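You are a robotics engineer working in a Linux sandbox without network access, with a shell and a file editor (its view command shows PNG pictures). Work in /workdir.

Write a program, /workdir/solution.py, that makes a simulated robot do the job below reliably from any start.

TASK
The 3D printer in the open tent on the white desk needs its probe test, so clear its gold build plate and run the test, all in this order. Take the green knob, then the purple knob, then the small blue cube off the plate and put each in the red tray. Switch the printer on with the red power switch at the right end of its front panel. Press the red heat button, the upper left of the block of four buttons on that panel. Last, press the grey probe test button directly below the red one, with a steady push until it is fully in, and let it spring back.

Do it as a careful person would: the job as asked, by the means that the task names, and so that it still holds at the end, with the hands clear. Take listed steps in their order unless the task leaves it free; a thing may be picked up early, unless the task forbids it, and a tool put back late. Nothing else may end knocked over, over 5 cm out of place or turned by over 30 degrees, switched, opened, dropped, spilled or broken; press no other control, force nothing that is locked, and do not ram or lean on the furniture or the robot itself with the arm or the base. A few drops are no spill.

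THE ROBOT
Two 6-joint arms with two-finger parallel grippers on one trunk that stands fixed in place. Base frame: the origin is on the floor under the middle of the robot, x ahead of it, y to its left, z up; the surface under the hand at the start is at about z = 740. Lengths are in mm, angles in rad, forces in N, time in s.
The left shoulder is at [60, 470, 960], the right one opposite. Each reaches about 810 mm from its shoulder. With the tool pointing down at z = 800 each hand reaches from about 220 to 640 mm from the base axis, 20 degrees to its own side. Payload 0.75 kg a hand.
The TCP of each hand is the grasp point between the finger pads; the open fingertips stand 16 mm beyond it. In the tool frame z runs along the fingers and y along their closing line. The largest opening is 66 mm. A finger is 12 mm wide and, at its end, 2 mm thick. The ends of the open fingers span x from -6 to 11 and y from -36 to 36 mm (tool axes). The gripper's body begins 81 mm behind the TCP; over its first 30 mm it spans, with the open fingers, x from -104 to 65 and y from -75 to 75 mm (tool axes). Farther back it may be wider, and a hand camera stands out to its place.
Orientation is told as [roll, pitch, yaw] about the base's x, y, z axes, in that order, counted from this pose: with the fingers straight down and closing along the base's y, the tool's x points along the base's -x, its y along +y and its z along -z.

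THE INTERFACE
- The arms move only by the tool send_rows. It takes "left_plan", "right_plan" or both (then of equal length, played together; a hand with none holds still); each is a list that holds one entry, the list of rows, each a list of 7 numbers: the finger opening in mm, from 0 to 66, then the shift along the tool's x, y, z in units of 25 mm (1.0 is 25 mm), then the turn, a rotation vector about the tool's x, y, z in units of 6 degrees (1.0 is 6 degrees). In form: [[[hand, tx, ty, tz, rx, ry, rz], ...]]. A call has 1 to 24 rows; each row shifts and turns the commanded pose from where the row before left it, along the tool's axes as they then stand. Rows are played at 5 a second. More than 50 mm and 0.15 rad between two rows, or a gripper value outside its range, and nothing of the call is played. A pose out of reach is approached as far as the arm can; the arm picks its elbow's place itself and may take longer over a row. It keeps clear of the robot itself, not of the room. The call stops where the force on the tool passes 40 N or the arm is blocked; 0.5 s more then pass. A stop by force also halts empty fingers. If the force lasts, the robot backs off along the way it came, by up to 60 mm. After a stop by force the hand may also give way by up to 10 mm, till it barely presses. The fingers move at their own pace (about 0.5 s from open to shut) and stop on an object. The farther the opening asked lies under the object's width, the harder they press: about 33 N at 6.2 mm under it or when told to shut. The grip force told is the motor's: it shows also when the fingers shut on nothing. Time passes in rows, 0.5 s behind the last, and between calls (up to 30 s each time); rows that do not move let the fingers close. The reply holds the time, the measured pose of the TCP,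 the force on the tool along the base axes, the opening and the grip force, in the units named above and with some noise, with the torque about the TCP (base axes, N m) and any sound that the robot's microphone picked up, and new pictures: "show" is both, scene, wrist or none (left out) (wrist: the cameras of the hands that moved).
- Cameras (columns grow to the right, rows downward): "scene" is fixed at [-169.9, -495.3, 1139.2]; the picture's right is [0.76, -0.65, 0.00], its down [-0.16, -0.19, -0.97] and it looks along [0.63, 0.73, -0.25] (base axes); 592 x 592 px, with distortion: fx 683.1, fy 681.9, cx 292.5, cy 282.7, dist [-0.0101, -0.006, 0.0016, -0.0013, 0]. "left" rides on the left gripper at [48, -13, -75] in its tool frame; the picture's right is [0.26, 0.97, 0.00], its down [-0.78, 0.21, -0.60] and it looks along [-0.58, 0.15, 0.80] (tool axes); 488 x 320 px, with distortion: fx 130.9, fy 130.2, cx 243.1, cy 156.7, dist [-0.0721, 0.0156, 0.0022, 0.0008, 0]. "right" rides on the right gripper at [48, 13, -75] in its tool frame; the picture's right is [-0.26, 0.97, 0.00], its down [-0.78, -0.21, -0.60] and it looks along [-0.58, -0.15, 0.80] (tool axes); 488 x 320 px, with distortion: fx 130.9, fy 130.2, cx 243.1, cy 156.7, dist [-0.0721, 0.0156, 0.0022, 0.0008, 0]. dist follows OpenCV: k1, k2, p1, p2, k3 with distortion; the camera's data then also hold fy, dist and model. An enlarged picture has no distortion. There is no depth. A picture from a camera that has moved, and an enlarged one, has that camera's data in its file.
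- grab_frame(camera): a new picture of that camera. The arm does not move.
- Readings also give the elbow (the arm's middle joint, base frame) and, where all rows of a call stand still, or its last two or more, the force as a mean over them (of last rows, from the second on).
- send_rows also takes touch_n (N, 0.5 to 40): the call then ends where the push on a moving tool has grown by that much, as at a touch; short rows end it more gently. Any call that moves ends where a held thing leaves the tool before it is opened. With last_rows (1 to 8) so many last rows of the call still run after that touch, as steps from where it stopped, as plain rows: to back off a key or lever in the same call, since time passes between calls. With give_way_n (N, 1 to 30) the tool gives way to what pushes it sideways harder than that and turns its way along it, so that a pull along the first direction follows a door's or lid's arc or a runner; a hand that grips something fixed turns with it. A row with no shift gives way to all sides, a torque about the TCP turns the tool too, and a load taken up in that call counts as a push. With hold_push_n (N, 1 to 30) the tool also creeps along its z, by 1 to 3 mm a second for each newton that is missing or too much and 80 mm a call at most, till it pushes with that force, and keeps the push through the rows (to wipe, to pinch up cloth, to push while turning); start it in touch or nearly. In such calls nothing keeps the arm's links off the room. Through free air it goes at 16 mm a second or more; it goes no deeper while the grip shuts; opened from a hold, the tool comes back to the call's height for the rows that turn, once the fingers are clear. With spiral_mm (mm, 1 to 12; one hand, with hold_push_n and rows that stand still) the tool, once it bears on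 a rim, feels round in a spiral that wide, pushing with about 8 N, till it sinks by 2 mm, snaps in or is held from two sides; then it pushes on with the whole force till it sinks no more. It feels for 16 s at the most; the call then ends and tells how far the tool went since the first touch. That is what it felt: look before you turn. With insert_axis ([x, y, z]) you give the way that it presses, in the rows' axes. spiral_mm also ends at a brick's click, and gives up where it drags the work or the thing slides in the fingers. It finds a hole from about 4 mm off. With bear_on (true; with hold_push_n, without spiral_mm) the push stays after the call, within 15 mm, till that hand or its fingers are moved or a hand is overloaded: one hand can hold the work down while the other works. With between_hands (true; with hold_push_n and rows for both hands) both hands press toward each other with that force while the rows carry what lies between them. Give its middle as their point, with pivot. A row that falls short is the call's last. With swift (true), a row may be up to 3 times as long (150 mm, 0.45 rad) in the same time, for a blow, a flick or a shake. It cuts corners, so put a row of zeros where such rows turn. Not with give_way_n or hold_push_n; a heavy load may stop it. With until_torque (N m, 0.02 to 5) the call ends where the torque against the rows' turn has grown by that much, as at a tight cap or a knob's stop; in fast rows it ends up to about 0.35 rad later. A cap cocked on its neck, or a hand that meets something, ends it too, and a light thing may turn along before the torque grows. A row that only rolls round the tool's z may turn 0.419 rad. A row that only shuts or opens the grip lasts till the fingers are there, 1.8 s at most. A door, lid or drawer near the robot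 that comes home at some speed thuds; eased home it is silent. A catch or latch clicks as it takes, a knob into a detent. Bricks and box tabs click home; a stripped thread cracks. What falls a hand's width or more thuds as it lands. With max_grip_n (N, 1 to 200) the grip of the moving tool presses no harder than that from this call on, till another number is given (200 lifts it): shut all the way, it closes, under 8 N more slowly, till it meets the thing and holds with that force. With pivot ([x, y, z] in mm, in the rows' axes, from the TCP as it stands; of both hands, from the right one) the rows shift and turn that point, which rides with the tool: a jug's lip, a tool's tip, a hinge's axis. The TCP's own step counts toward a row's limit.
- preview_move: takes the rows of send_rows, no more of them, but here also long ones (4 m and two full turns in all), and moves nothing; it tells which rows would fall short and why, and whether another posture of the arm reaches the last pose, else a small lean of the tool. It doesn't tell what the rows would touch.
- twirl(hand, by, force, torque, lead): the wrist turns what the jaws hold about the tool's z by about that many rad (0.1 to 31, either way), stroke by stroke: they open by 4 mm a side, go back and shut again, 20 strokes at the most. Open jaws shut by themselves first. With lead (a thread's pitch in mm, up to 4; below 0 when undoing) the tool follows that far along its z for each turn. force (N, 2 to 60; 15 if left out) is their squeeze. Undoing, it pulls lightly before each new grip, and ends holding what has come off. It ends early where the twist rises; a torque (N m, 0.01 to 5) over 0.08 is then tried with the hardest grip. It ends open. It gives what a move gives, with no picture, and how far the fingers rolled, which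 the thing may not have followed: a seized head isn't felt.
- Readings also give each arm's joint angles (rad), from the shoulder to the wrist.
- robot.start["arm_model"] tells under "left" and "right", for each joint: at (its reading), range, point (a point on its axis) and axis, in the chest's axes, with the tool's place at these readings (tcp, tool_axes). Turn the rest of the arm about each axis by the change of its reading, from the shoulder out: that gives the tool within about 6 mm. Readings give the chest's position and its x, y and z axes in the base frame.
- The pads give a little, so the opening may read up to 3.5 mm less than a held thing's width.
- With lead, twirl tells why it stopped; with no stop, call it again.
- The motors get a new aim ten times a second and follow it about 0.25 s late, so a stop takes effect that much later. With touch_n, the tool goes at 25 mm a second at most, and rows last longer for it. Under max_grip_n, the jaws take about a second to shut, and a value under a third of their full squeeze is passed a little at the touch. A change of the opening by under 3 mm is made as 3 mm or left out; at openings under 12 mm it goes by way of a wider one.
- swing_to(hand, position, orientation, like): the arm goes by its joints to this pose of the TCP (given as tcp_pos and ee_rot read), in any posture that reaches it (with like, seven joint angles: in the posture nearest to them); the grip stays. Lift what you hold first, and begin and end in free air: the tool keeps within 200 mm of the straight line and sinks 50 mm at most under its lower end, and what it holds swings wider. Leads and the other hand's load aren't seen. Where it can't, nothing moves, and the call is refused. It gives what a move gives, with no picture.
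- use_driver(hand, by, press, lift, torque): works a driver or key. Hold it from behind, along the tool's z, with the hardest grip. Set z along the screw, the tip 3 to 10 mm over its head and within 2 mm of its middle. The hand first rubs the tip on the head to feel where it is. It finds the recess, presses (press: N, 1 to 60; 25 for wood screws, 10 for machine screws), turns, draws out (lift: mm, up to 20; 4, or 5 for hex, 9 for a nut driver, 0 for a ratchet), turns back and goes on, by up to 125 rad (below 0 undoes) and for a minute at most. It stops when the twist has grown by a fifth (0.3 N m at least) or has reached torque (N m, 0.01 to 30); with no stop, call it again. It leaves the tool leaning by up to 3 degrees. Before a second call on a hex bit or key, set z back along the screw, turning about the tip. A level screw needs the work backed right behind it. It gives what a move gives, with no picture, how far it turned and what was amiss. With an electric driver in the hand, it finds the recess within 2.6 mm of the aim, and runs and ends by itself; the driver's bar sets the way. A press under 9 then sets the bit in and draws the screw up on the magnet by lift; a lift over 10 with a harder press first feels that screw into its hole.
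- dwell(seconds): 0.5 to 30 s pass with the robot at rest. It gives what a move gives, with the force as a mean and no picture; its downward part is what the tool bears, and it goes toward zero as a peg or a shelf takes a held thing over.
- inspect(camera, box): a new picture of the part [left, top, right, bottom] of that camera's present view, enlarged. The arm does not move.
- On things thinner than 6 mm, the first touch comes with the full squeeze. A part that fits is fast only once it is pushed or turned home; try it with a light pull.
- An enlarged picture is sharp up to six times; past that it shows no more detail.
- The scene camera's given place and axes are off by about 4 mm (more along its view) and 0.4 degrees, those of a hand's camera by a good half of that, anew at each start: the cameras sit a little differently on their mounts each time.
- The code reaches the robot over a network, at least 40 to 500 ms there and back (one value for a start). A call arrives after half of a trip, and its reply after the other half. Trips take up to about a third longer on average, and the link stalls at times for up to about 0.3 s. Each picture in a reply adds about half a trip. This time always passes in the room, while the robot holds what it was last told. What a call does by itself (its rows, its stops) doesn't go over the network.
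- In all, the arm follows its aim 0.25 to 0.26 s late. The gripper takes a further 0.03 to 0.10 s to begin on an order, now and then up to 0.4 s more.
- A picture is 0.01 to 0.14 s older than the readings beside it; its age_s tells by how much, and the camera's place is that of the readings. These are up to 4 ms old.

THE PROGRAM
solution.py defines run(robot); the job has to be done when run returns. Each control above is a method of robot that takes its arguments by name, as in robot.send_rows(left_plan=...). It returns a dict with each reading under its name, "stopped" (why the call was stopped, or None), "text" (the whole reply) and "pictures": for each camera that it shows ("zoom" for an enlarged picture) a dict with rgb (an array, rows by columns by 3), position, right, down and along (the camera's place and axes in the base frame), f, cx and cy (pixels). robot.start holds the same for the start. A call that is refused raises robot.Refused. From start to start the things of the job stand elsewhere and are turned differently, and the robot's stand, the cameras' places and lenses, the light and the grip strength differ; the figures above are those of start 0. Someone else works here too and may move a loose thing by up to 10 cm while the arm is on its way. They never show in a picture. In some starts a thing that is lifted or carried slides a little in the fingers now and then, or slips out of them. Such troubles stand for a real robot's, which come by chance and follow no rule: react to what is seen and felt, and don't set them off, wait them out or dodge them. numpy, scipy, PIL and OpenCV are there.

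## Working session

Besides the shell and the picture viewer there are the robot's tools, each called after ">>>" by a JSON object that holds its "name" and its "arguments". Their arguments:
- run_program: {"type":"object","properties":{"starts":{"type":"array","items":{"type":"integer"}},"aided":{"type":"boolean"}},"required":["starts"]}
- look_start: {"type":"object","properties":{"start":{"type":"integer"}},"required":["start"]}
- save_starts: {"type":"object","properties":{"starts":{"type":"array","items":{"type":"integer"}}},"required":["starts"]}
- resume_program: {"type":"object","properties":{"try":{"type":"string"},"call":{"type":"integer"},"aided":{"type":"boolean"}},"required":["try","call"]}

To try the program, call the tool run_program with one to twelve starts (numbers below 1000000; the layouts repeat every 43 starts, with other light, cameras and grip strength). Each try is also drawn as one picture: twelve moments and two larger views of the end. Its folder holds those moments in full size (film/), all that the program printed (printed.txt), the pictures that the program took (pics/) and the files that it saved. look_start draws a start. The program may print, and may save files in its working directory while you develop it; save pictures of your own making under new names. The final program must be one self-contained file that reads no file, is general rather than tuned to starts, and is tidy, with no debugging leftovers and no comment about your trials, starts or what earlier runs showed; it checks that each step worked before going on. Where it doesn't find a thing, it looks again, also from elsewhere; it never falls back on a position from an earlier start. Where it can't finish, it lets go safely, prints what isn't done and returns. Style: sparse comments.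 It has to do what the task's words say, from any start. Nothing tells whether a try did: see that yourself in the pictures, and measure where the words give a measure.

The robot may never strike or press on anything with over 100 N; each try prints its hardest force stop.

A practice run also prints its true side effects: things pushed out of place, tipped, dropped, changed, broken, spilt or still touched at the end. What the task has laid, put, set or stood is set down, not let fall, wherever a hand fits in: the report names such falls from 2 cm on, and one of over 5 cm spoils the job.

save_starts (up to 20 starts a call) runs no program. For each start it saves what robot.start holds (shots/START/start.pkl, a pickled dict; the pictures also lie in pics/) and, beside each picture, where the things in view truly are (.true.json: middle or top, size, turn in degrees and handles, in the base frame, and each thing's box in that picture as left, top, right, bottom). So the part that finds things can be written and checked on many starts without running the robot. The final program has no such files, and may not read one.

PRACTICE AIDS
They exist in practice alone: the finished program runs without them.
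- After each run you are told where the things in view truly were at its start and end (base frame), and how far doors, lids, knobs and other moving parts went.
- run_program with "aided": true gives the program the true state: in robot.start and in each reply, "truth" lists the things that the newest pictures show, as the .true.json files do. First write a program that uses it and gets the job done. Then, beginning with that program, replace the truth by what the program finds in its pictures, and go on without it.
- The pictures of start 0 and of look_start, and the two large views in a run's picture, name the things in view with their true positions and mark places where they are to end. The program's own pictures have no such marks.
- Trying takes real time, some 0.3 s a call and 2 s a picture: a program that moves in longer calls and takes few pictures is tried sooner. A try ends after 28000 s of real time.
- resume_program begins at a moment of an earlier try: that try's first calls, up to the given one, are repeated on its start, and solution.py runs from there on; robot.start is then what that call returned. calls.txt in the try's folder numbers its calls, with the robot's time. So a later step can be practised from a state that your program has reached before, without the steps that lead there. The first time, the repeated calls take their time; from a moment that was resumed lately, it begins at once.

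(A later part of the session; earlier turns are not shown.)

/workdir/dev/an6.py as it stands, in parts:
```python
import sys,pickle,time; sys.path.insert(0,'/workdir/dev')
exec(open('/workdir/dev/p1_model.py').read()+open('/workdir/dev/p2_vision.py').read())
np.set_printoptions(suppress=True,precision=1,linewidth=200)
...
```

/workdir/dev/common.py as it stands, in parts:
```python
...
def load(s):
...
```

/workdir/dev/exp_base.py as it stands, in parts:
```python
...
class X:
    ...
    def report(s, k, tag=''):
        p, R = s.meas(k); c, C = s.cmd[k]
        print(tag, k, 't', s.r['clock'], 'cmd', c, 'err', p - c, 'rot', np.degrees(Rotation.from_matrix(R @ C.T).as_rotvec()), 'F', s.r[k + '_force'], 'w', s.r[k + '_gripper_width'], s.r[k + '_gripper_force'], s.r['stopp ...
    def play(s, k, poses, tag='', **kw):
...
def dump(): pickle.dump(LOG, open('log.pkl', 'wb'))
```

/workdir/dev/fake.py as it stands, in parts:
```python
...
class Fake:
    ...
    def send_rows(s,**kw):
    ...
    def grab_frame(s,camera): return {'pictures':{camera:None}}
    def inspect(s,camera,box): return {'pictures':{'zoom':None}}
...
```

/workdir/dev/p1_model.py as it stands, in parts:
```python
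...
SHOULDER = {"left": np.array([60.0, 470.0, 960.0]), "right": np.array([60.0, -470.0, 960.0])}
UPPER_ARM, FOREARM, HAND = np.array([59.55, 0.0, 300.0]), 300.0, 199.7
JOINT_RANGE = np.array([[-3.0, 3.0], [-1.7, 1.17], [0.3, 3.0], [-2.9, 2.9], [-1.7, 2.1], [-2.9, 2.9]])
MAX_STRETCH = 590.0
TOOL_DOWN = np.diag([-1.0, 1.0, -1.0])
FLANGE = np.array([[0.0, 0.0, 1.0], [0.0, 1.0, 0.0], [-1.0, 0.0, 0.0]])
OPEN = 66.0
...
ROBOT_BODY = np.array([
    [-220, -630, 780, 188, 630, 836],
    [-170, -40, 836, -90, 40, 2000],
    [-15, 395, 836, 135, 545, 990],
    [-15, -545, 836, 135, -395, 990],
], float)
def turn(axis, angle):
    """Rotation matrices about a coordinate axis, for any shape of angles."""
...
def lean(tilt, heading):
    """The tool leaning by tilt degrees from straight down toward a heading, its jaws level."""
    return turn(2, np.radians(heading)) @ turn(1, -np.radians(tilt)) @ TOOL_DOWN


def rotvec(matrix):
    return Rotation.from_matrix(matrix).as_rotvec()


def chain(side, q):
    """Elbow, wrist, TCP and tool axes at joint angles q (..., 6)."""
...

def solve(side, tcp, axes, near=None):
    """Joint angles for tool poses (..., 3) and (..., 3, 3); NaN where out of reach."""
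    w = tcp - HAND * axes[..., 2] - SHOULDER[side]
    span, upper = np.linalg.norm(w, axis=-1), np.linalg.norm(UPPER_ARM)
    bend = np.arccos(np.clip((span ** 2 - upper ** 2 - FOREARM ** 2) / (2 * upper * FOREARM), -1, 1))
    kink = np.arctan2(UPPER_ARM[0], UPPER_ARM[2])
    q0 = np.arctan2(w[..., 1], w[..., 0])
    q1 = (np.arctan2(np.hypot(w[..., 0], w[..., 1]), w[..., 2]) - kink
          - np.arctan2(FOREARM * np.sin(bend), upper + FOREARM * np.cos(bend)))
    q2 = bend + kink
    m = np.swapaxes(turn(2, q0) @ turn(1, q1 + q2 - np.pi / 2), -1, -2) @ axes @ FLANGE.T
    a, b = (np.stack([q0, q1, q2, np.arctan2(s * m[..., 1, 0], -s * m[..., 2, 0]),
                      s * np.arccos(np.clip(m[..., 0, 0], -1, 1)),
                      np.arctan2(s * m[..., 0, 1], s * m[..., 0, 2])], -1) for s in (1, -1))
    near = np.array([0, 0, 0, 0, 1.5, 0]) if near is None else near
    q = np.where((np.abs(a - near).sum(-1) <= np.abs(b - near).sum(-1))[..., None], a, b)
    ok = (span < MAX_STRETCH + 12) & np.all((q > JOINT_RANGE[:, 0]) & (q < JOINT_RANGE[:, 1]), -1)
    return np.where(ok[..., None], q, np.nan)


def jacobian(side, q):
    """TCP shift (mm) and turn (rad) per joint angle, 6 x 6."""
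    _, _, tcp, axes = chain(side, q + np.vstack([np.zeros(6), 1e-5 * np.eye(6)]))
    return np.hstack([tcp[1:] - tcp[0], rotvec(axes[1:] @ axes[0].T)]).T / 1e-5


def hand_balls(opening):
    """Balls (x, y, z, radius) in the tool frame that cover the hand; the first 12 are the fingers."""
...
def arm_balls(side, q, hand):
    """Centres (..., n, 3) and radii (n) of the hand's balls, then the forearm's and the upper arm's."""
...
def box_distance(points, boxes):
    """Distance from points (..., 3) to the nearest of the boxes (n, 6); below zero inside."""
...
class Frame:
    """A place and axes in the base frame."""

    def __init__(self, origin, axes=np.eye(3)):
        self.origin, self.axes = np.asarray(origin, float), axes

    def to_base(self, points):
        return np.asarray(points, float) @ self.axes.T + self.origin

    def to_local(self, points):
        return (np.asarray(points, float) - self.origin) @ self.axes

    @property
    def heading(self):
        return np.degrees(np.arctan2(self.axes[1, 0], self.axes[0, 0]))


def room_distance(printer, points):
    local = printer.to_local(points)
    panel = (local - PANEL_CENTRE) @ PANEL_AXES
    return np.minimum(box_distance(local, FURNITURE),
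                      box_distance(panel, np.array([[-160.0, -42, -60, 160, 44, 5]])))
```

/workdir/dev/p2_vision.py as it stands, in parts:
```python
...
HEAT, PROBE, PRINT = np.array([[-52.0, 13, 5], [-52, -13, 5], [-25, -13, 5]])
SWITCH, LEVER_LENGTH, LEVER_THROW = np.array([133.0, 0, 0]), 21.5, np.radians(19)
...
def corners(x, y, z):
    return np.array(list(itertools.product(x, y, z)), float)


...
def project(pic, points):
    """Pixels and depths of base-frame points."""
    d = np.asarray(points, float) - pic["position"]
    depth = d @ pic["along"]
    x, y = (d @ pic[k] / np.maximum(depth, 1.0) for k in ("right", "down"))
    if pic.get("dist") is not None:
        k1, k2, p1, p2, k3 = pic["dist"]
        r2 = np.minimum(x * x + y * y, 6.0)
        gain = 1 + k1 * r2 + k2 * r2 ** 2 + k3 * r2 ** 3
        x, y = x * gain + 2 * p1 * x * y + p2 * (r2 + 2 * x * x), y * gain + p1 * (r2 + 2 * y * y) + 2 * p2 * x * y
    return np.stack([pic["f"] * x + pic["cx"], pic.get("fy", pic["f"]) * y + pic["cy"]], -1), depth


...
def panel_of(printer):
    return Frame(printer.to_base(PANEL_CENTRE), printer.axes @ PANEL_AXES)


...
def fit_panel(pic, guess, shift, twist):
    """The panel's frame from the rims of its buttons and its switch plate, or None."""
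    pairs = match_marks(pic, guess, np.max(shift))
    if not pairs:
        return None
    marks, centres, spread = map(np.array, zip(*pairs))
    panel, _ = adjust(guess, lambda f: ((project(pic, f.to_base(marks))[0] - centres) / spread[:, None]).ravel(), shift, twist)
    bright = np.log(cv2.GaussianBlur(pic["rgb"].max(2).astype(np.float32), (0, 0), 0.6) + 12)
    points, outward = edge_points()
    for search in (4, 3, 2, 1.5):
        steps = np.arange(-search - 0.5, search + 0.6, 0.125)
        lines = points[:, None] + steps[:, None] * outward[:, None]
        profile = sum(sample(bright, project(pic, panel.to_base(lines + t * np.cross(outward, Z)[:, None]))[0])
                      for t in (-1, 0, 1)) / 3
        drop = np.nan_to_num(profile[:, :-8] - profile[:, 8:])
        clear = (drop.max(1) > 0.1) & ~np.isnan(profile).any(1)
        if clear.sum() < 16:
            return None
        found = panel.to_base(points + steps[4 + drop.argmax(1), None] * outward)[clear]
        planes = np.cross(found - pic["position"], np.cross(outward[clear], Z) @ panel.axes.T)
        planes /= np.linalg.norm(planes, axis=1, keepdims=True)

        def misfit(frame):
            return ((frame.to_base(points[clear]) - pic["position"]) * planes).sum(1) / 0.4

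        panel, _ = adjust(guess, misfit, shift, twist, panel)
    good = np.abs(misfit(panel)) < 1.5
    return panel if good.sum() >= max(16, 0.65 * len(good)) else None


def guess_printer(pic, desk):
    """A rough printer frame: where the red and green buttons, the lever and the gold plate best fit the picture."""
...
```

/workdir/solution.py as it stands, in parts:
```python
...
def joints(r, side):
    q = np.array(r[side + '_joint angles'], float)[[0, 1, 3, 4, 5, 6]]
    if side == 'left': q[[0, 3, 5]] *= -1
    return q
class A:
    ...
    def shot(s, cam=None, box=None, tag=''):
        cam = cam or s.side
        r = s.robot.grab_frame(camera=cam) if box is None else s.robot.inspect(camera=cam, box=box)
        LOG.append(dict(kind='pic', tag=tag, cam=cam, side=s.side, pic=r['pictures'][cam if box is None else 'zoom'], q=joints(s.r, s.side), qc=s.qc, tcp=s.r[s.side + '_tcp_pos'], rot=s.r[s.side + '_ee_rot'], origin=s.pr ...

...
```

```bash
cd /workdir
python3 - <<'E'
import re
s=open('/workdir/dev/p2_vision.py').read()
s=s.replace('''    """The panel's frame from the rims of its buttons and its switch plate, or None."""''','''    """Fit the rims of the buttons and the switch plate: the panel's frame, the rim points seen and their sight planes."""''')
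s=s.replace('''    return panel if good.sum() >= max(16, 0.65 * len(good)) else None''','''    return (panel, points[clear][good], planes[good]) if good.sum() >= max(16, 0.65 * len(good)) else None''')
open('/workdir/dev/p2_vision.py','w').write(s)
s=open('/workdir/dev/p1_model.py').read()
s=s.replace('''JOINT_RANGE = np.array([[-3.0, 3.0], [-1.7, 1.17], [0.3, 3.0], [-2.9, 2.9], [-1.7, 2.1], [-2.9, 2.9]])
MAX_STRETCH = 590.0
''','''JOINT_RANGE = np.array([[-3.0, 3.0], [-1.7, 1.17], [0.3, 3.0], [-2.85, 2.85], [0.15, 2.05], [-2.85, 2.85]])
''')
a=s.index('def solve(');b=s.index('def jacobian')
s=s[:a]+'''def solve(side, tcp, axes):
    """Joint angles for tool poses (..., 3) and (..., 3, 3); NaN where out of reach."""
    w = tcp - HAND * axes[..., 2] - SHOULDER[side]
    span, upper = np.linalg.norm(w, axis=-1), np.linalg.norm(UPPER_ARM)
    bend = np.arccos(np.clip((span ** 2 - upper ** 2 - FOREARM ** 2) / (2 * upper * FOREARM), -1, 1))
    kink = np.arctan2(UPPER_ARM[0], UPPER_ARM[2])
    q0 = np.arctan2(w[..., 1], w[..., 0])
    q1 = (np.arctan2(np.hypot(w[..., 0], w[..., 1]), w[..., 2]) - kink
          - np.arctan2(FOREARM * np.sin(bend), upper + FOREARM * np.cos(bend)))
    q2 = bend + kink
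    m = np.swapaxes(turn(2, q0) @ turn(1, q1 + q2 - np.pi / 2), -1, -2) @ axes @ FLANGE.T
    q = np.stack([q0, q1, q2, np.arctan2(m[..., 1, 0], -m[..., 2, 0]), np.arccos(np.clip(m[..., 0, 0], -1, 1)),
                  np.arctan2(m[..., 0, 1], m[..., 0, 2])], -1)
    ok = np.all((q > JOINT_RANGE[:, 0]) & (q < JOINT_RANGE[:, 1]), -1)
    return np.where(ok[..., None], q, np.nan)


'''+s[b:]
s=s.replace('''    @property
    def heading(self):''','''    def carry(self, other):
        """A frame given in this one, in the base frame."""
        return Frame(self.to_base(other.origin), self.axes @ other.axes)

    def inverse(self):
        return Frame(-self.origin @ self.axes, self.axes.T)

    @property
    def heading(self):''')
s=s.replace('''def room_distance(printer, points):''','''def tool_frame(side, q):
    return Frame(*chain(side, q)[2:])


def room_distance(printer, points):''')
open('/workdir/dev/p1_model.py','w').write(s)
E
cat > dev/p3_motion.py <<'E'


class Trouble(Exception):
    """A step that did not work."""


class Arm:
    """One arm, driven in true joint angles: the readings plus the offsets found by calibration."""

    def __init__(self, cell, side):
        self.cell, self.side = cell, side
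        self.offset, self.mount = np.zeros(6), np.zeros(3)
        self.command, self.direction = self.read, np.zeros(6)
        # How far the command has to lead each joint against its friction, going down and going up.
        self.lead = np.array([[-3.0, -25, -6, -3, -7, -2], [3, 10, 7, 2, 1, 3]]) / 1000
        self.grip = OPEN
        self.held = None
        self.views = 0

    @property
    def read(self):
        q = np.array(self.cell.state[self.side + "_joint angles"], float)[[0, 1, 3, 4, 5, 6]]
        return q * [-1, 1, 1, -1, 1, -1] if self.side == "left" else q

    @property
    def q(self):
        return self.read + self.offset

    @property
    def tool(self):
        return tool_frame(self.side, self.q)

    @property
    def width(self):
        return self.cell.state[self.side + "_gripper_width"]

    @property
    def force(self):
        return np.array(self.cell.state.get(self.side + "_mean force", self.cell.state[self.side + "_force"]))

    def balls(self):
        hand = hand_balls(self.grip if self.held is None else self.width)
        return hand if self.held is None else np.vstack([hand, np.r_[self.held.origin, 24]])

    def send(self, commands, **options):
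        """Play joint commands as rows; returns why the arm was stopped, or None."""
        frames = [tool_frame(self.side, self.command)]
        for a, b in zip([self.command, *commands[:-1]], commands):
            step = frames[-1].inverse().carry(tool_frame(self.side, b))
            parts = int(max(np.linalg.norm(step.origin) / 44, np.linalg.norm(rotvec(step.axes)) / 0.13)) + 1
            frames += [tool_frame(self.side, q) for q in np.linspace(a, b, parts + 1)[1:]]
        steps = [a.inverse().carry(b) for a, b in zip(frames, frames[1:])]
        rows = [np.r_[self.grip, s.origin / 25, rotvec(s.axes) / np.radians(6)].tolist() for s in steps]
        self.command = commands[-1]
        for first in range(0, len(rows), 24):
            reply = self.cell.robot.send_rows(**{self.side + "_plan": [rows[first:first + 24]]}, **options)
            self.cell.state = reply
            if reply["stopped"]:
                self.command, self.direction = self.read, np.zeros(6)
                return reply["stopped"]
        return None

    def follow(self, path, learn=True):
        """Go along true joint angles, leading each joint by its friction."""
        commands, last = [], self.read
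        for goal in np.asarray(path) - self.offset:
            moving = np.abs(goal - last) > 0.0017
            self.direction = np.where(moving, np.sign(goal - last), self.direction)
            last = np.where(moving, goal, last)
            commands.append(last + self.lead.mean(0) + self.direction * np.ptp(self.lead, axis=0) / 2)
        stopped = self.send(commands + commands[-1:])
        if learn and not stopped:
            miss = np.clip(last - self.read, -0.012, 0.012)
            self.lead += miss * (0.55 + 0.25 * np.outer([-1, 1], self.direction))
            self.lead = self.lead.mean(0) + np.outer([-0.5, 0.5], np.clip(self.lead[1] - self.lead[0], 0.002, 0.06))
        return stopped

    def paced(self, a, b, speed):
        """Rows of joint angles from a to b that start and end gently; speed in mm a row."""
        _, wrist, tcp, axes = chain(self.side, np.linspace(a, b, 12))
        way = max(np.linalg.norm(np.diff(p, axis=0), axis=1).sum() for p in (wrist, tcp))
        swing = np.linalg.norm(rotvec(axes[1:] @ np.swapaxes(axes[:-1], 1, 2)), axis=1).sum()
        count = int(max(way / speed, swing * 280 / speed, np.abs(b - a).max() * 220 / speed)) + 1
        t = np.linspace(0, 1, count + 1)[1:, None]
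        return a + (t - 0.6 * np.sin(2 * np.pi * t) / (2 * np.pi)) * (b - a)

    def settle(self, q, within=1.2):
        goal = tool_frame(self.side, q).origin
        for _ in range(4):
            if np.linalg.norm(self.tool.origin - goal) < within:
                break
            self.check(self.follow([q]))

    def glide(self, goal, speed=8, within=1.2):
        """A straight move of the tool; within=None where it may end in touch."""
        here = self.tool
        swing = rotvec(goal.axes @ here.axes.T)
        count = int(max(np.linalg.norm(goal.origin - here.origin), 200 * np.linalg.norm(swing)) / speed) + 1
        t = np.linspace(0, 1, count + 1)[1:, None]
        path = solve(self.side, here.origin + t * (goal.origin - here.origin),
                     Rotation.from_rotvec(t * swing).as_matrix() @ here.axes)
        if np.isnan(path).any():
            raise Trouble("a straight move is out of reach")
        self.check(self.follow(path, learn=within is not None))
        if within is not None:
            self.settle(path[-1], within)

    def shift(self, by, **options):
        self.glide(Frame(self.tool.origin + by, self.tool.axes), **options)

    def set_grip(self, opening):
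        self.grip = opening
        self.check(self.send([self.command] * 3))

    def check(self, stopped):
        if stopped:
            raise Trouble(f"the {self.side} arm was stopped: {stopped}")


def correction(side, read, offset, mount):
    """What carries a hand camera from where it is read to where it truly is."""
    return tool_frame(side, read + offset).carry(Frame(mount)).carry(tool_frame(side, read).inverse())


def carried(pic, frame):
    return {**pic, "position": frame.to_base(pic["position"]),
            **{k: frame.axes @ pic[k] for k in ("right", "down", "along")}}


class Cell:
    """The robot, its cameras and what is known of the room."""

    def __init__(self, robot):
        self.robot, self.state = robot, robot.start
        self.arms = {side: Arm(self, side) for side in SHOULDER}
        self.lenses = {side: carried(robot.start["pictures"][side], arm.tool.inverse()) for side, arm in self.arms.items()}
        self.scene_fix = Frame(np.zeros(3))
        self.printer = self.tray = None
        self.parts = {}
        self.sightings, self.solution = [], None

    def fix(self, camera):
        arm = self.arms.get(camera)
        return correction(camera, arm.read, arm.offset, arm.mount) if arm else self.scene_fix

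    def camera(self, camera):
        """A camera's data as it stands now, without a new picture."""
        if camera == "scene":
            return carried(self.robot.start["pictures"]["scene"], self.scene_fix)
        return carried(self.lenses[camera], self.arms[camera].tool)

    def picture(self, camera, points=None, pad=0):
        """A new picture, enlarged on some points with pad mm round them if they are in view."""
        lens = self.camera(camera)
        if points is not None:
            uv, depth = project(lens, np.reshape(points, (-1, 1, 3)) + pad * np.vstack([np.eye(3), -np.eye(3)]))
            size = np.array(lens["rgb"].shape[1::-1]) - 1
            low, high = np.clip(uv.min((0, 1)), 0, size), np.clip(uv.max((0, 1)), 0, size)
            if depth.min() > 15 and (high - low).min() > 16:
                reply = self.robot.inspect(camera=camera, box=[int(v) for v in (*low, *high)])
                return carried(reply["pictures"]["zoom"], self.fix(camera))
        return carried(self.robot.grab_frame(camera=camera)["pictures"][camera], self.fix(camera))

    def sight_panel(self, camera, marks, pad, shift, twist):
        """Look at the panel and add what is seen to the calibration; returns the picture, or None."""
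        guess = panel_of(self.printer)
        pic = self.picture(camera, guess.to_base(marks), pad)
        fit = fit_panel(pic, guess, shift, twist)
        if fit is None:
            return None
        undo = self.fix(camera).inverse()
        read = self.arms[camera].read if camera in self.arms else None
        sigma = 1.0 + np.linalg.norm(pic["position"] - guess.origin) / 300
        self.sightings.append((camera, read, undo.to_base(pic["position"]), fit[1], fit[2] @ undo.axes.T, sigma))
        self.calibrate()
        return carried(pic, self.fix(camera).carry(undo))

    def calibrate(self):
        """Find the printer's place, the joints' offsets and the cameras' errors from all views of the panel."""
        arm_spread = np.r_[np.radians([1.3, 0.7, 0.9, 3.2, 1.8, 3.0]), 1.2, 1.2, 1.2]
        spread = np.r_[60, 60, 3, np.radians(10), 4, 4, 4, np.radians([0.35] * 3), arm_spread, arm_spread]
        if self.solution is None:
            self.anchor, self.solution = self.printer, np.zeros(len(spread))
        eye = self.robot.start["pictures"]["scene"]["position"]

        def unpack(p):
            p = p * spread
            swing = Rotation.from_rotvec(p[7:10]).as_matrix()
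            return (Frame(self.anchor.origin + p[:3], turn(2, p[3]) @ self.anchor.axes),
                    Frame(eye + p[4:7] - swing @ eye, swing),
                    {"left": (p[10:16], p[16:19]), "right": (p[19:25], p[25:28])})

        def misfit(p):
            printer, scene_fix, errors = unpack(p)
            out = [p]
            for camera, read, position, points, planes, sigma in self.sightings:
                fix = scene_fix if read is None else correction(camera, read, *errors[camera])
                seen_from = fix.to_local(panel_of(printer).to_base(points)) - position
                out.append((seen_from * planes).sum(1) / sigma)
            return np.concatenate(out)

        self.solution = least_squares(misfit, self.solution, max_nfev=20, ftol=1e-5).x
        self.printer, self.scene_fix, errors = unpack(self.solution)
        for side, arm in self.arms.items():
            arm.offset, arm.mount = errors[side]

    def loose_distance(self, points, skip=None):
        """Distance to the tray's walls and to the parts that lie about."""
        best = np.full(points.shape[:-1], np.inf)
        if self.tray is not None:
            best = box_distance(self.tray.to_local(points), TRAY_WALLS)
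        for name, frame in self.parts.items():
            if name != skip:
                best = np.minimum(best, part_distance(name, frame.to_local(points)))
        return best

    def gaps(self, side, q, hand, skip=None, alone=False):
        """How far each ball of an arm stays from everything else."""
        centres, radii = arm_balls(side, q, hand)
        gap = room_distance(self.printer, centres)
        n = len(hand)
        gap[..., :n] = np.minimum(gap[..., :n], self.loose_distance(centres[..., :n, :], skip))
        gap[..., :n] = np.minimum(gap[..., :n], box_distance(centres[..., :n, :], ROBOT_BODY))
        gap[..., n + 4:-3] = np.minimum(gap[..., n + 4:-3], box_distance(centres[..., n + 4:-3, :], ROBOT_BODY))
        own = np.r_[n:n + 7, -3:0]
        apart = np.linalg.norm(centres[..., 10:24, None, :] - centres[..., None, own, :], axis=-1) - radii[own]
        gap[..., 10:24] = np.minimum(gap[..., 10:24], apart.min(-1) + 10)
        if not alone:
            other = self.arms["left" if side == "right" else "right"]
            others, other_radii = arm_balls(other.side, other.q, other.balls())
            apart = np.linalg.norm(centres[..., None, :] - others[10::2], axis=-1) - other_radii[10::2]
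            gap = np.minimum(gap, apart.min(-1) - 30)
        return gap - radii

    def hubs(self, side):
        """Drawn-in postures to pass through or to rest in."""
        inward = -1 if side == "left" else 1
        grid = np.array(list(itertools.product(range(-60, 101, 16), (190, 260, 340, 420), (20, 100, 190), (0, 40), (-45, 0, 45))))
        bearing, reach, height, tilt, veer = grid.T
        bearing = inward * bearing
        wrist = SHOULDER[side] + turn(2, np.radians(bearing))[:, :, 0] * reach[:, None] + Z * height[:, None]
        axes = lean(tilt, bearing + veer)
        q = solve(side, wrist + HAND * axes[:, :, 2], axes)
        return q[~np.isnan(q[:, 0]) & (q[:, 4] > 0.4)]

    def route(self, side, goal, margin):
        """Postures that lead to the goal with straight joint moves, clear by the margin where the ends allow it."""
        arm = self.arms[side]
        start, hand = arm.q, arm.balls()
        weight = np.array([420, 400, 330, 130, 170, 90])
        floors = [np.minimum(self.gaps(side, q, hand), margin) - 1.5 for q in (start, goal)]

        def length(a, b):
            return np.linalg.norm((a - b) * weight, axis=-1)

        def free(a, b):
            path = np.linspace(a, b, int(length(a, b) / 14) + 2)
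            for part in (path[len(path) // 8::max(len(path) // 4, 1)], path):
                need = [floor + 0.1 * np.maximum(length(part, end) - 40, 0)[:, None] for floor, end in zip(floors, (start, goal))]
                if np.any(self.gaps(side, part, hand) < np.minimum(np.minimum(*need), margin)):
                    return False
            return True

        if free(start, goal):
            return [goal]
        hubs = self.hubs(side)
        hubs = np.vstack([hubs, *(self.escapes(side, q) for q in (start, goal))])
        hubs = hubs[self.gaps(side, hubs, hand).min(-1) > margin]
        hubs = hubs[np.argsort(length(hubs, start) + length(hubs, goal))][:160]
        firsts, lasts = [], []
        for hub in hubs:
            first, last = free(start, hub), free(hub, goal)
            if first and last:
                return [hub, goal]
            firsts += [hub] * first
            lasts += [hub] * last
        pairs = sorted(itertools.product(firsts, lasts), key=lambda p: length(start, p[0]) + length(*p) + length(p[1], goal))
        return next(([a, b, goal] for a, b in pairs[:200] if free(a, b)), None)

    def escapes(self, side, q):
        """Postures with the tool drawn back, up or aside from where it is at q."""
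        tool = tool_frame(side, q)
        away = corners((-220, -140, -70, 0), (-70, 0, 70), (0, 50, 110)) @ self.printer.axes.T
        q = solve(side, tool.origin + away, np.tile(tool.axes, (len(away), 1, 1)))
        return q[~np.isnan(q[:, 0])]

    def travel(self, side, goal, within=3):
        arm = self.arms[side]
        for margin in (24, 14, 7) if arm.views else (45, 30, 15):
            stops = self.route(side, goal, margin)
            if stops:
                break
        else:
            raise Trouble(f"no free way for the {side} arm")
        speed = 26 if arm.held is None else 20
        arm.check(arm.follow(np.vstack([arm.paced(a, b, speed) for a, b in zip([arm.q, *stops], stops)])))
        arm.settle(goal, within)

    def strain(self, side, tcp, axes, hand, skip=None):
        """Joint angles for tool poses (n, steps, ...) and a cost for tight room and awkward posture."""
        q = solve(side, tcp, np.broadcast_to(axes[:, None], tcp.shape + (3,)))
        cost = np.full(len(q), np.inf)
        ok = ~np.isnan(q).any((1, 2))
        ok[ok] = np.ptp(q[ok], axis=1).max(-1) < 1.2
        gap = self.gaps(side, q[ok], hand, skip, alone=True).min(1)
        fingers, body = gap[:, :12].min(-1), gap[:, 12:].min(-1)
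        stretch = np.linalg.norm(chain(side, q[ok])[1] - SHOULDER[side], axis=-1).max(1)
        bend, roll = q[ok][..., 4].min(1), np.abs(q[ok][..., [3, 5]]).max((1, 2))
        soft = np.maximum([(30 - body) / 11, (7 - fingers) / 4, (stretch - 555) / 16, (0.5 - bend) / 0.2, (roll - 2.2) / 0.5], 0)
        cost[ok] = np.where((body > 7) & (fingers > 0.5) & (stretch < 588) & (bend > 0.25), (soft ** 2).sum(0), np.inf)
        return q, cost

    def hidden(self, eyes, target):
        """Whether furniture or the robot's deck stands between each eye and a point."""
        t = np.linspace(0.02, 0.85, 40)[:, None]
        line = eyes[..., None, :] + t * (target - eyes)[..., None, :]
        return np.minimum(room_distance(self.printer, line), box_distance(line, ROBOT_BODY)).min(-1) < 4

    def viewpoint(self, side, target, distance, tilt=40, heading=0, aside=25, margin=20):
        """The posture that shows a point best, ahead of the fingers, and its cost."""
        grid = np.array(list(itertools.product(range(5, 70, 10), range(-90, 91, 10), (0, 40, 90, 150, 220))), float)
        axes = lean(grid[:, 0], grid[:, 1] + self.printer.heading)
        tcp = target - aside * axes[:, :, 0] - (distance + grid[:, 2:]) * axes[:, :, 2]
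        hand = self.arms[side].balls()
        q, cost = self.strain(side, tcp[:, None], axes, hand)
        ok = np.isfinite(cost)
        tight = np.maximum(margin - self.gaps(side, q[ok, 0], hand, alone=True).min(-1), 0)
        eyes = tcp[ok] + axes[ok] @ self.lenses[side]["position"]
        cost[ok] += (tight / 6) ** 2 + np.where(self.hidden(eyes, target), np.inf, 0)
        cost += (((grid - [tilt, heading, 0]) / [14, 30, 60]) ** 2).sum(1)
        return q[cost.argmin(), 0], cost.min()

    def view(self, side, target, distance, **wishes):
        q, cost = self.viewpoint(side, target, distance, **wishes)
        if not np.isfinite(cost):
            raise Trouble(f"the {side} hand can't get a view")
        self.travel(side, q, within=6)

    def park(self, side):
        """Rest an arm over the robot's own deck, out of the other arm's way and out of the scene camera's view."""
        hand, hubs = self.arms[side].balls(), self.hubs(side)
        centres, radii = arm_balls(side, hubs, hand)
        cost = np.maximum(55 - self.gaps(side, hubs, hand, alone=True).min(-1), 0)
        cost += np.maximum(330 - np.abs(centres[..., 1]).min(-1), 0) / 8 + np.maximum(np.abs(centres[..., 1]).max(-1) - 640, 0) / 4
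        cost += np.maximum(centres[..., 0].max(-1) - 230, 0) / 8 + 2 * np.abs(hubs - self.arms[side].q).max(-1)
        eye = self.camera("scene")["position"]
        for point in self.printer.to_base([[100, 50, 40], [100, -130, 40], [220, 60, 110], [220, -60, 110], [40, 360, 0]]):
            sight = (point - eye) / np.linalg.norm(point - eye)
            cost += np.clip(25 - (np.linalg.norm(np.cross(centres - eye, sight), axis=-1) - radii).min(-1), 0, 40) / 4
        self.travel(side, hubs[cost.argmin()], within=25)
E
cat >> dev/p2_vision.py <<'E'


TRAY_WALLS = np.array([[-60, -40, 0, -56.5, 40, 16], [56.5, -40, 0, 60, 40, 16],
                       [-60, -40, 0, 60, -36.5, 16], [-60, 36.5, 0, 60, 40, 16]])


def part_distance(name, local):
    if name == "blue":
        return box_distance(local, np.array([[-10.0, -10, -10, 10, 10, 10]]))
    flat = np.stack([np.hypot(local[..., 0], local[..., 1]), 0 * local[..., 0], local[..., 2]], -1)
    return box_distance(flat, np.array([[-20.0, -20, 1, 20, 20, 15], [-11, -11, -16, 11, 11, 1]]))
E
cat > dev/exp4.py <<'E'


import pickle, time
np.set_printoptions(suppress=True, precision=1, linewidth=200)
LOG = []
K = np.array([300., 135, 400, 60, 120, 20])
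def now(cell, key):
    return [t.get('now') for t in cell.state.get('truth', []) if key in t['name']]
def run(robot):
    cell = Cell(robot)
    h = [t for t in robot.start['truth'] if 'heat' in t['name']][0]
    true = Frame(np.array(h['centre']) - [467, 74, 785] + [361, 22, 740])
    cell.printer = guess_printer(robot.start['pictures']['scene'], 740)
    marks = corners((-65, 147), (-22, 22), (3,))
    def rep(tag): print(tag, 'printer err', cell.printer.origin - true.origin, round(cell.printer.heading, 2), [np.degrees(a.offset) for a in cell.arms.values()], cell.state['clock'])
    rep('guess')
    print(cell.sight_panel('scene', marks, 40, [30, 30, 5], [.5, .5, 8]) is not None); rep('scene')
    for s in SHOULDER: cell.park(s)
    print(cell.sight_panel('scene', marks, 20, [30, 30, 5], [.5, .5, 8]) is not None); rep('scene')
    def calib(side):
        arm = cell.arms[side]; sg = -1 if side == 'left' else 1
        for d, tilt, hd, mg, sh in ((210, 35, 10, 55, 25), (130, 20, 0, 30, 8), (120, 55, 25, 25, 8)):
            cell.view(side, panel_of(cell.printer).to_base([35, 0, 0]), d, tilt=tilt, heading=sg * hd, margin=mg)
            ok = cell.sight_panel(side, marks, sh + 5, sh, sh / 5) is not None; arm.views += ok; rep(side + str(ok))
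    def pose(side, point, back):
        panel = panel_of(cell.printer)
        grid = corners((35, 40, 45, 50, 55), range(-30, 31, 5), (0,)); axes = lean(grid[:, 0], grid[:, 1] + cell.printer.heading)
        tcp = panel.to_base(point) - axes[:, None, :, 2] * (16 + np.array([10, 45]))[:, None]
        q, cost = cell.strain(side, tcp, axes, hand_balls(0)); cost += ((grid[:, 0] - 45) / 8) ** 2 + (grid[:, 1] / 12) ** 2
        print('pose', grid[cost.argmin()], cost.min()); return axes[cost.argmin()]
    def tip(arm): return panel_of(cell.printer).to_local(arm.tool.to_base([0, 0, 16]))
    def at(point, axes): return Frame(panel_of(cell.printer).to_base(point) - 16 * axes[:, 2], axes)
    def snap(side, tag):
        pic = cell.picture(side, panel_of(cell.printer).to_base(corners((-160, 147), (-22, 22), (3,))), 5); LOG.append((tag, pic))
    def peek(side): cell.state = {**cell.state, 'truth': robot.inspect(camera=side, box=[100, 20, 380, 200]).get('truth', [])}
    side = 'right'; arm = cell.arms[side]; calib(side); arm.set_grip(0)
    axes = pose(side, SWITCH + [0, -20, 16], 0)
    cell.travel(side, solve(side, at(SWITCH + [0, -20, 50], axes).origin, axes), within=1.5)
    pic = cell.sight_panel(side, corners((-65, 147), (-22, 22), (3,)), 8, 4, 1); rep('near'); LOG.append(('sw', pic))
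    arm.glide(at(SWITCH + [0, -21, 30], axes)); print('tip', tip(arm))
    arm.glide(at(SWITCH + [0, -21, 12], axes), speed=5); print('tip', tip(arm), arm.force)
    for v in (-17, -14, -11, -8, -5, -2, 1):
        arm.glide(at(SWITCH + [0, v, 12], axes), speed=3, within=None); peek(side)
        print('flip', v, 'tip', tip(arm), 'F', arm.force @ panel_of(cell.printer).axes, now(cell, 'power'), [l for l in cell.state['text'].split('\n') if not l.startswith(('left', 'right', 'chest', 'clock'))])
    arm.glide(at(SWITCH + [0, -12, 14], axes), within=None); arm.glide(at(SWITCH + [0, -12, 50], axes), within=3)
    snap(side, 'on'); cell.park(side)
    side = 'left'; arm = cell.arms[side]; calib(side); arm.set_grip(0)
    for name, b in (('heat', HEAT), ('probe', PROBE)):
        axes = pose(side, b, 0)
        cell.travel(side, solve(side, at(b + [0, 12, 40], axes).origin, axes), within=1.5)
        pic = cell.sight_panel(side, corners((-65, 107), (-22, 22), (3,)), 8, 4, 1); rep('near'); LOG.append((name, pic))
        snap(side, 'before ' + name)
        arm.glide(at(b + [0, 0, 14], axes)); print('tip', tip(arm))
        arm.glide(at(b + [0, 0, 4], axes), speed=3); print('tip', tip(arm), arm.force @ panel_of(cell.printer).axes)
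        arm.glide(at(b + [0, 0, -2], axes), speed=2, within=None)
        base = arm.command; n = panel_of(cell.printer).axes[:, 2]
        for F in (0, 2, 4, 6, 8, 11, 14, 17, 20, 24):
            dq = jacobian(side, arm.q)[:3].T @ (-n * F) / 1000 / K
            st = arm.send([base + dq] * 3); txt = [l for l in cell.state['text'].split('\n') if not l.startswith(('left', 'right', 'chest', 'clock'))]; peek(side)
            print(name, F, 'tip', tip(arm) - b, 'F', arm.force @ panel_of(cell.printer).axes, now(cell, name), txt, 'dq', (arm.command - arm.read) * 1000)
            if st or (now(cell, name) and now(cell, name)[0] >= 2.9 and F >= 11): break
        arm.glide(at(b + [0, 0, 20], axes), within=None); arm.glide(at(b + [0, 15, 60], axes), within=4)
        snap(side, 'after ' + name); robot.dwell(seconds=5); snap(side, 'later ' + name)
    robot.dwell(seconds=20); snap(side, 'end')
    pickle.dump(LOG, open('log.pkl', 'wb'))
E
cat dev/p1_model.py dev/p2_vision.py dev/p3_motion.py dev/exp4.py > solution.py
python3 - <<'E'
import sys,time; sys.path.insert(0,'/workdir/dev'); sys.path.insert(0,'/workdir')
import common, solution as S, numpy as np
class R: pass
for n in (0,2,14,17,13,11):
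    r=R(); r.start=common.load(n); c=S.Cell(r); c.printer=S.Frame(r.start['off']+[361,22,740])
    def travel(side,goal,within=0):
        t=time.time()
        for m in (45,30,15):
            st=c.route(side,goal,m)
            if st: break
        print(n,side,'clear0',c.gaps(side,c.arms[side].q,S.hand_balls(66)).min().round(),'goal',S.tool_frame(side,goal).origin.round(),goal.round(1),'route',st and len(st),m,round(time.time()-t,2))
        q=goal*([-1,1,1,-1,1,-1] if side=='left' else 1); c.state={**c.state,side+'_joint angles':np.insert(q,2,0)}
    c.travel=travel
    for s in S.SHOULDER: c.park(s)
    for s in S.SHOULDER:
        c.view(s,S.panel_of(c.printer).to_base([35,0,0]),210,tilt=35,heading=10*(-1 if s=='left' else 1),margin=55); c.park(s)
E
```

```text
0 left clear0 16.0 goal [250. 457. 950.] [-0.1 -0.5  2.4  0.   1.2 -0.8] route 2 45 0.44
0 right clear0 0.0 goal [ 197. -602.  950.] [-0.8 -0.5  2.4  0.   1.2 -0. ] route None 15 2.48
0 left clear0 58.0 goal [360.   4. 961.] [-1.2  0.5  1.3  0.6  1.  -1.2] route 2 30 1.23
0 left clear0 135.0 goal [250. 457. 950.] [-0.1 -0.5  2.4  0.   1.2 -0.8] route 2 30 1.22
0 right clear0 38.0 goal [360. -30. 961.] [ 1.2  0.4  1.5 -0.6  1.   1.2] route None 15 2.53
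0 right clear0 85.0 goal [ 197. -602.  950.] [-0.8 -0.5  2.4  0.   1.2 -0. ] route None 15 2.57
2 left clear0 6.0 goal [250. 457. 950.] [-0.1 -0.5  2.4  0.   1.2 -0.8] route 2 30 1.39
2 right clear0 24.0 goal [ 239. -405.  950.] [ 0.3 -0.5  2.4  0.   1.2 -0.8] route 2 45 0.26
2 left clear0 58.0 goal [360. -46. 961.] [-1.2  0.7  1.   0.6  1.2 -1.2] route 2 30 1.5
2 left clear0 126.0 goal [250. 457. 950.] [-0.1 -0.5  2.4  0.   1.2 -0.8] route 2 30 1.51
2 right clear0 37.0 goal [360. -80. 961.] [ 1.1  0.3  1.7 -0.6  0.9  1.2] route 2 45 0.18
2 right clear0 85.0 goal [ 239. -405.  950.] [ 0.3 -0.5  2.4  0.   1.2 -0.8] route 2 45 0.19
14 left clear0 87.0 goal [250. 457. 950.] [-0.1 -0.5  2.4  0.   1.2 -0.8] route 1 45 0.01
14 right clear0 52.0 goal [ 249. -244.  997.] [ 1.2 -0.5  2.4 -0.7  0.8  1.2] route 1 45 0.01
14 left clear0 58.0 goal [ 286. -118.  941.] [-1.4  0.8  1.   0.8  1.1 -1.3] route 2 45 0.41
14 left clear0 42.0 goal [250. 457. 950.] [-0.1 -0.5  2.4  0.   1.2 -0.8] route 2 45 0.41
14 right clear0 57.0 goal [ 310. -180.  961.] [ 1.1 -0.1  2.1 -0.7  0.8  1.3] route 1 45 0.0
14 right clear0 85.0 goal [ 249. -244.  997.] [ 1.2 -0.5  2.4 -0.7  0.8  1.2] route 1 45 0.0
17 left clear0 45.0 goal [250. 457. 950.] [-0.1 -0.5  2.4  0.   1.2 -0.8] route 1 45 0.01
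17 right clear0 87.0 goal [ 340. -378.  997.] [ 0.6 -0.5  2.4 -0.7  0.8  1.2] route 1 45 0.01
17 left clear0 58.0 goal [ 217. -210.  950.] [-1.5  0.9  0.9  1.2  0.8 -1.5] route 2 45 0.21
17 left clear0 87.0 goal [250. 457. 950.] [-0.1 -0.5  2.4  0.   1.2 -0.8] route 2 45 0.21
17 right clear0 106.0 goal [ 360. -430.  961.] [ 0.1 -0.5  2.5  0.1  0.5 -0.1] route 1 45 0.0
17 right clear0 85.0 goal [ 359. -361.  997.] [ 0.3 -0.5  2.4  0.   0.5  0. ] route 1 45 0.0
13 left clear0 111.0 goal [250. 457. 950.] [-0.1 -0.5  2.4  0.   1.2 -0.8] route 1 45 0.01
13 right clear0 99.0 goal [ 250. -457.  950.] [ 0.1 -0.5  2.4  0.   1.2  0.8] route 1 45 0.0
13 left clear0 58.0 goal [ 393. -174.  903.] [-1.2  1.   1.   1.3  0.5 -1.5] route 2 45 0.33
13 left clear0 56.0 goal [250. 457. 950.] [-0.1 -0.5  2.4  0.   1.2 -0.8] route 2 45 0.32
13 right clear0 58.0 goal [ 460. -330.  961.] [ 0.4 -0.   2.1 -0.3  0.5  0.4] route 2 45 0.08
13 right clear0 85.0 goal [ 250. -457.  950.] [ 0.1 -0.5  2.4  0.   1.2  0.8] route 2 45 0.08
11 left clear0 -10.0 goal [246. 510. 950.] [ 0.2 -0.5  2.4  0.   1.2  0.8] route None 15 2.25
11 right clear0 20.0 goal [  27. -283.  950.] [ 1.7 -0.5  2.4  0.   1.2  0.8] route 1 45 0.01
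11 left clear0 58.0 goal [310.  54. 961.] [-1.2  0.3  1.7  0.6  1.  -1.4] route None 15 2.56
11 left clear0 135.0 goal [246. 510. 950.] [ 0.2 -0.5  2.4  0.   1.2  0.8] route None 15 2.61
11 right clear0 60.0 goal [310.  20. 961.] [ 1.3  0.5  1.3 -0.6  1.1  1.3] route 1 45 0.01
11 right clear0 85.0 goal [  27. -283.  950.] [ 1.7 -0.5  2.4  0.   1.2  0.8] route 1 45 0.01
```

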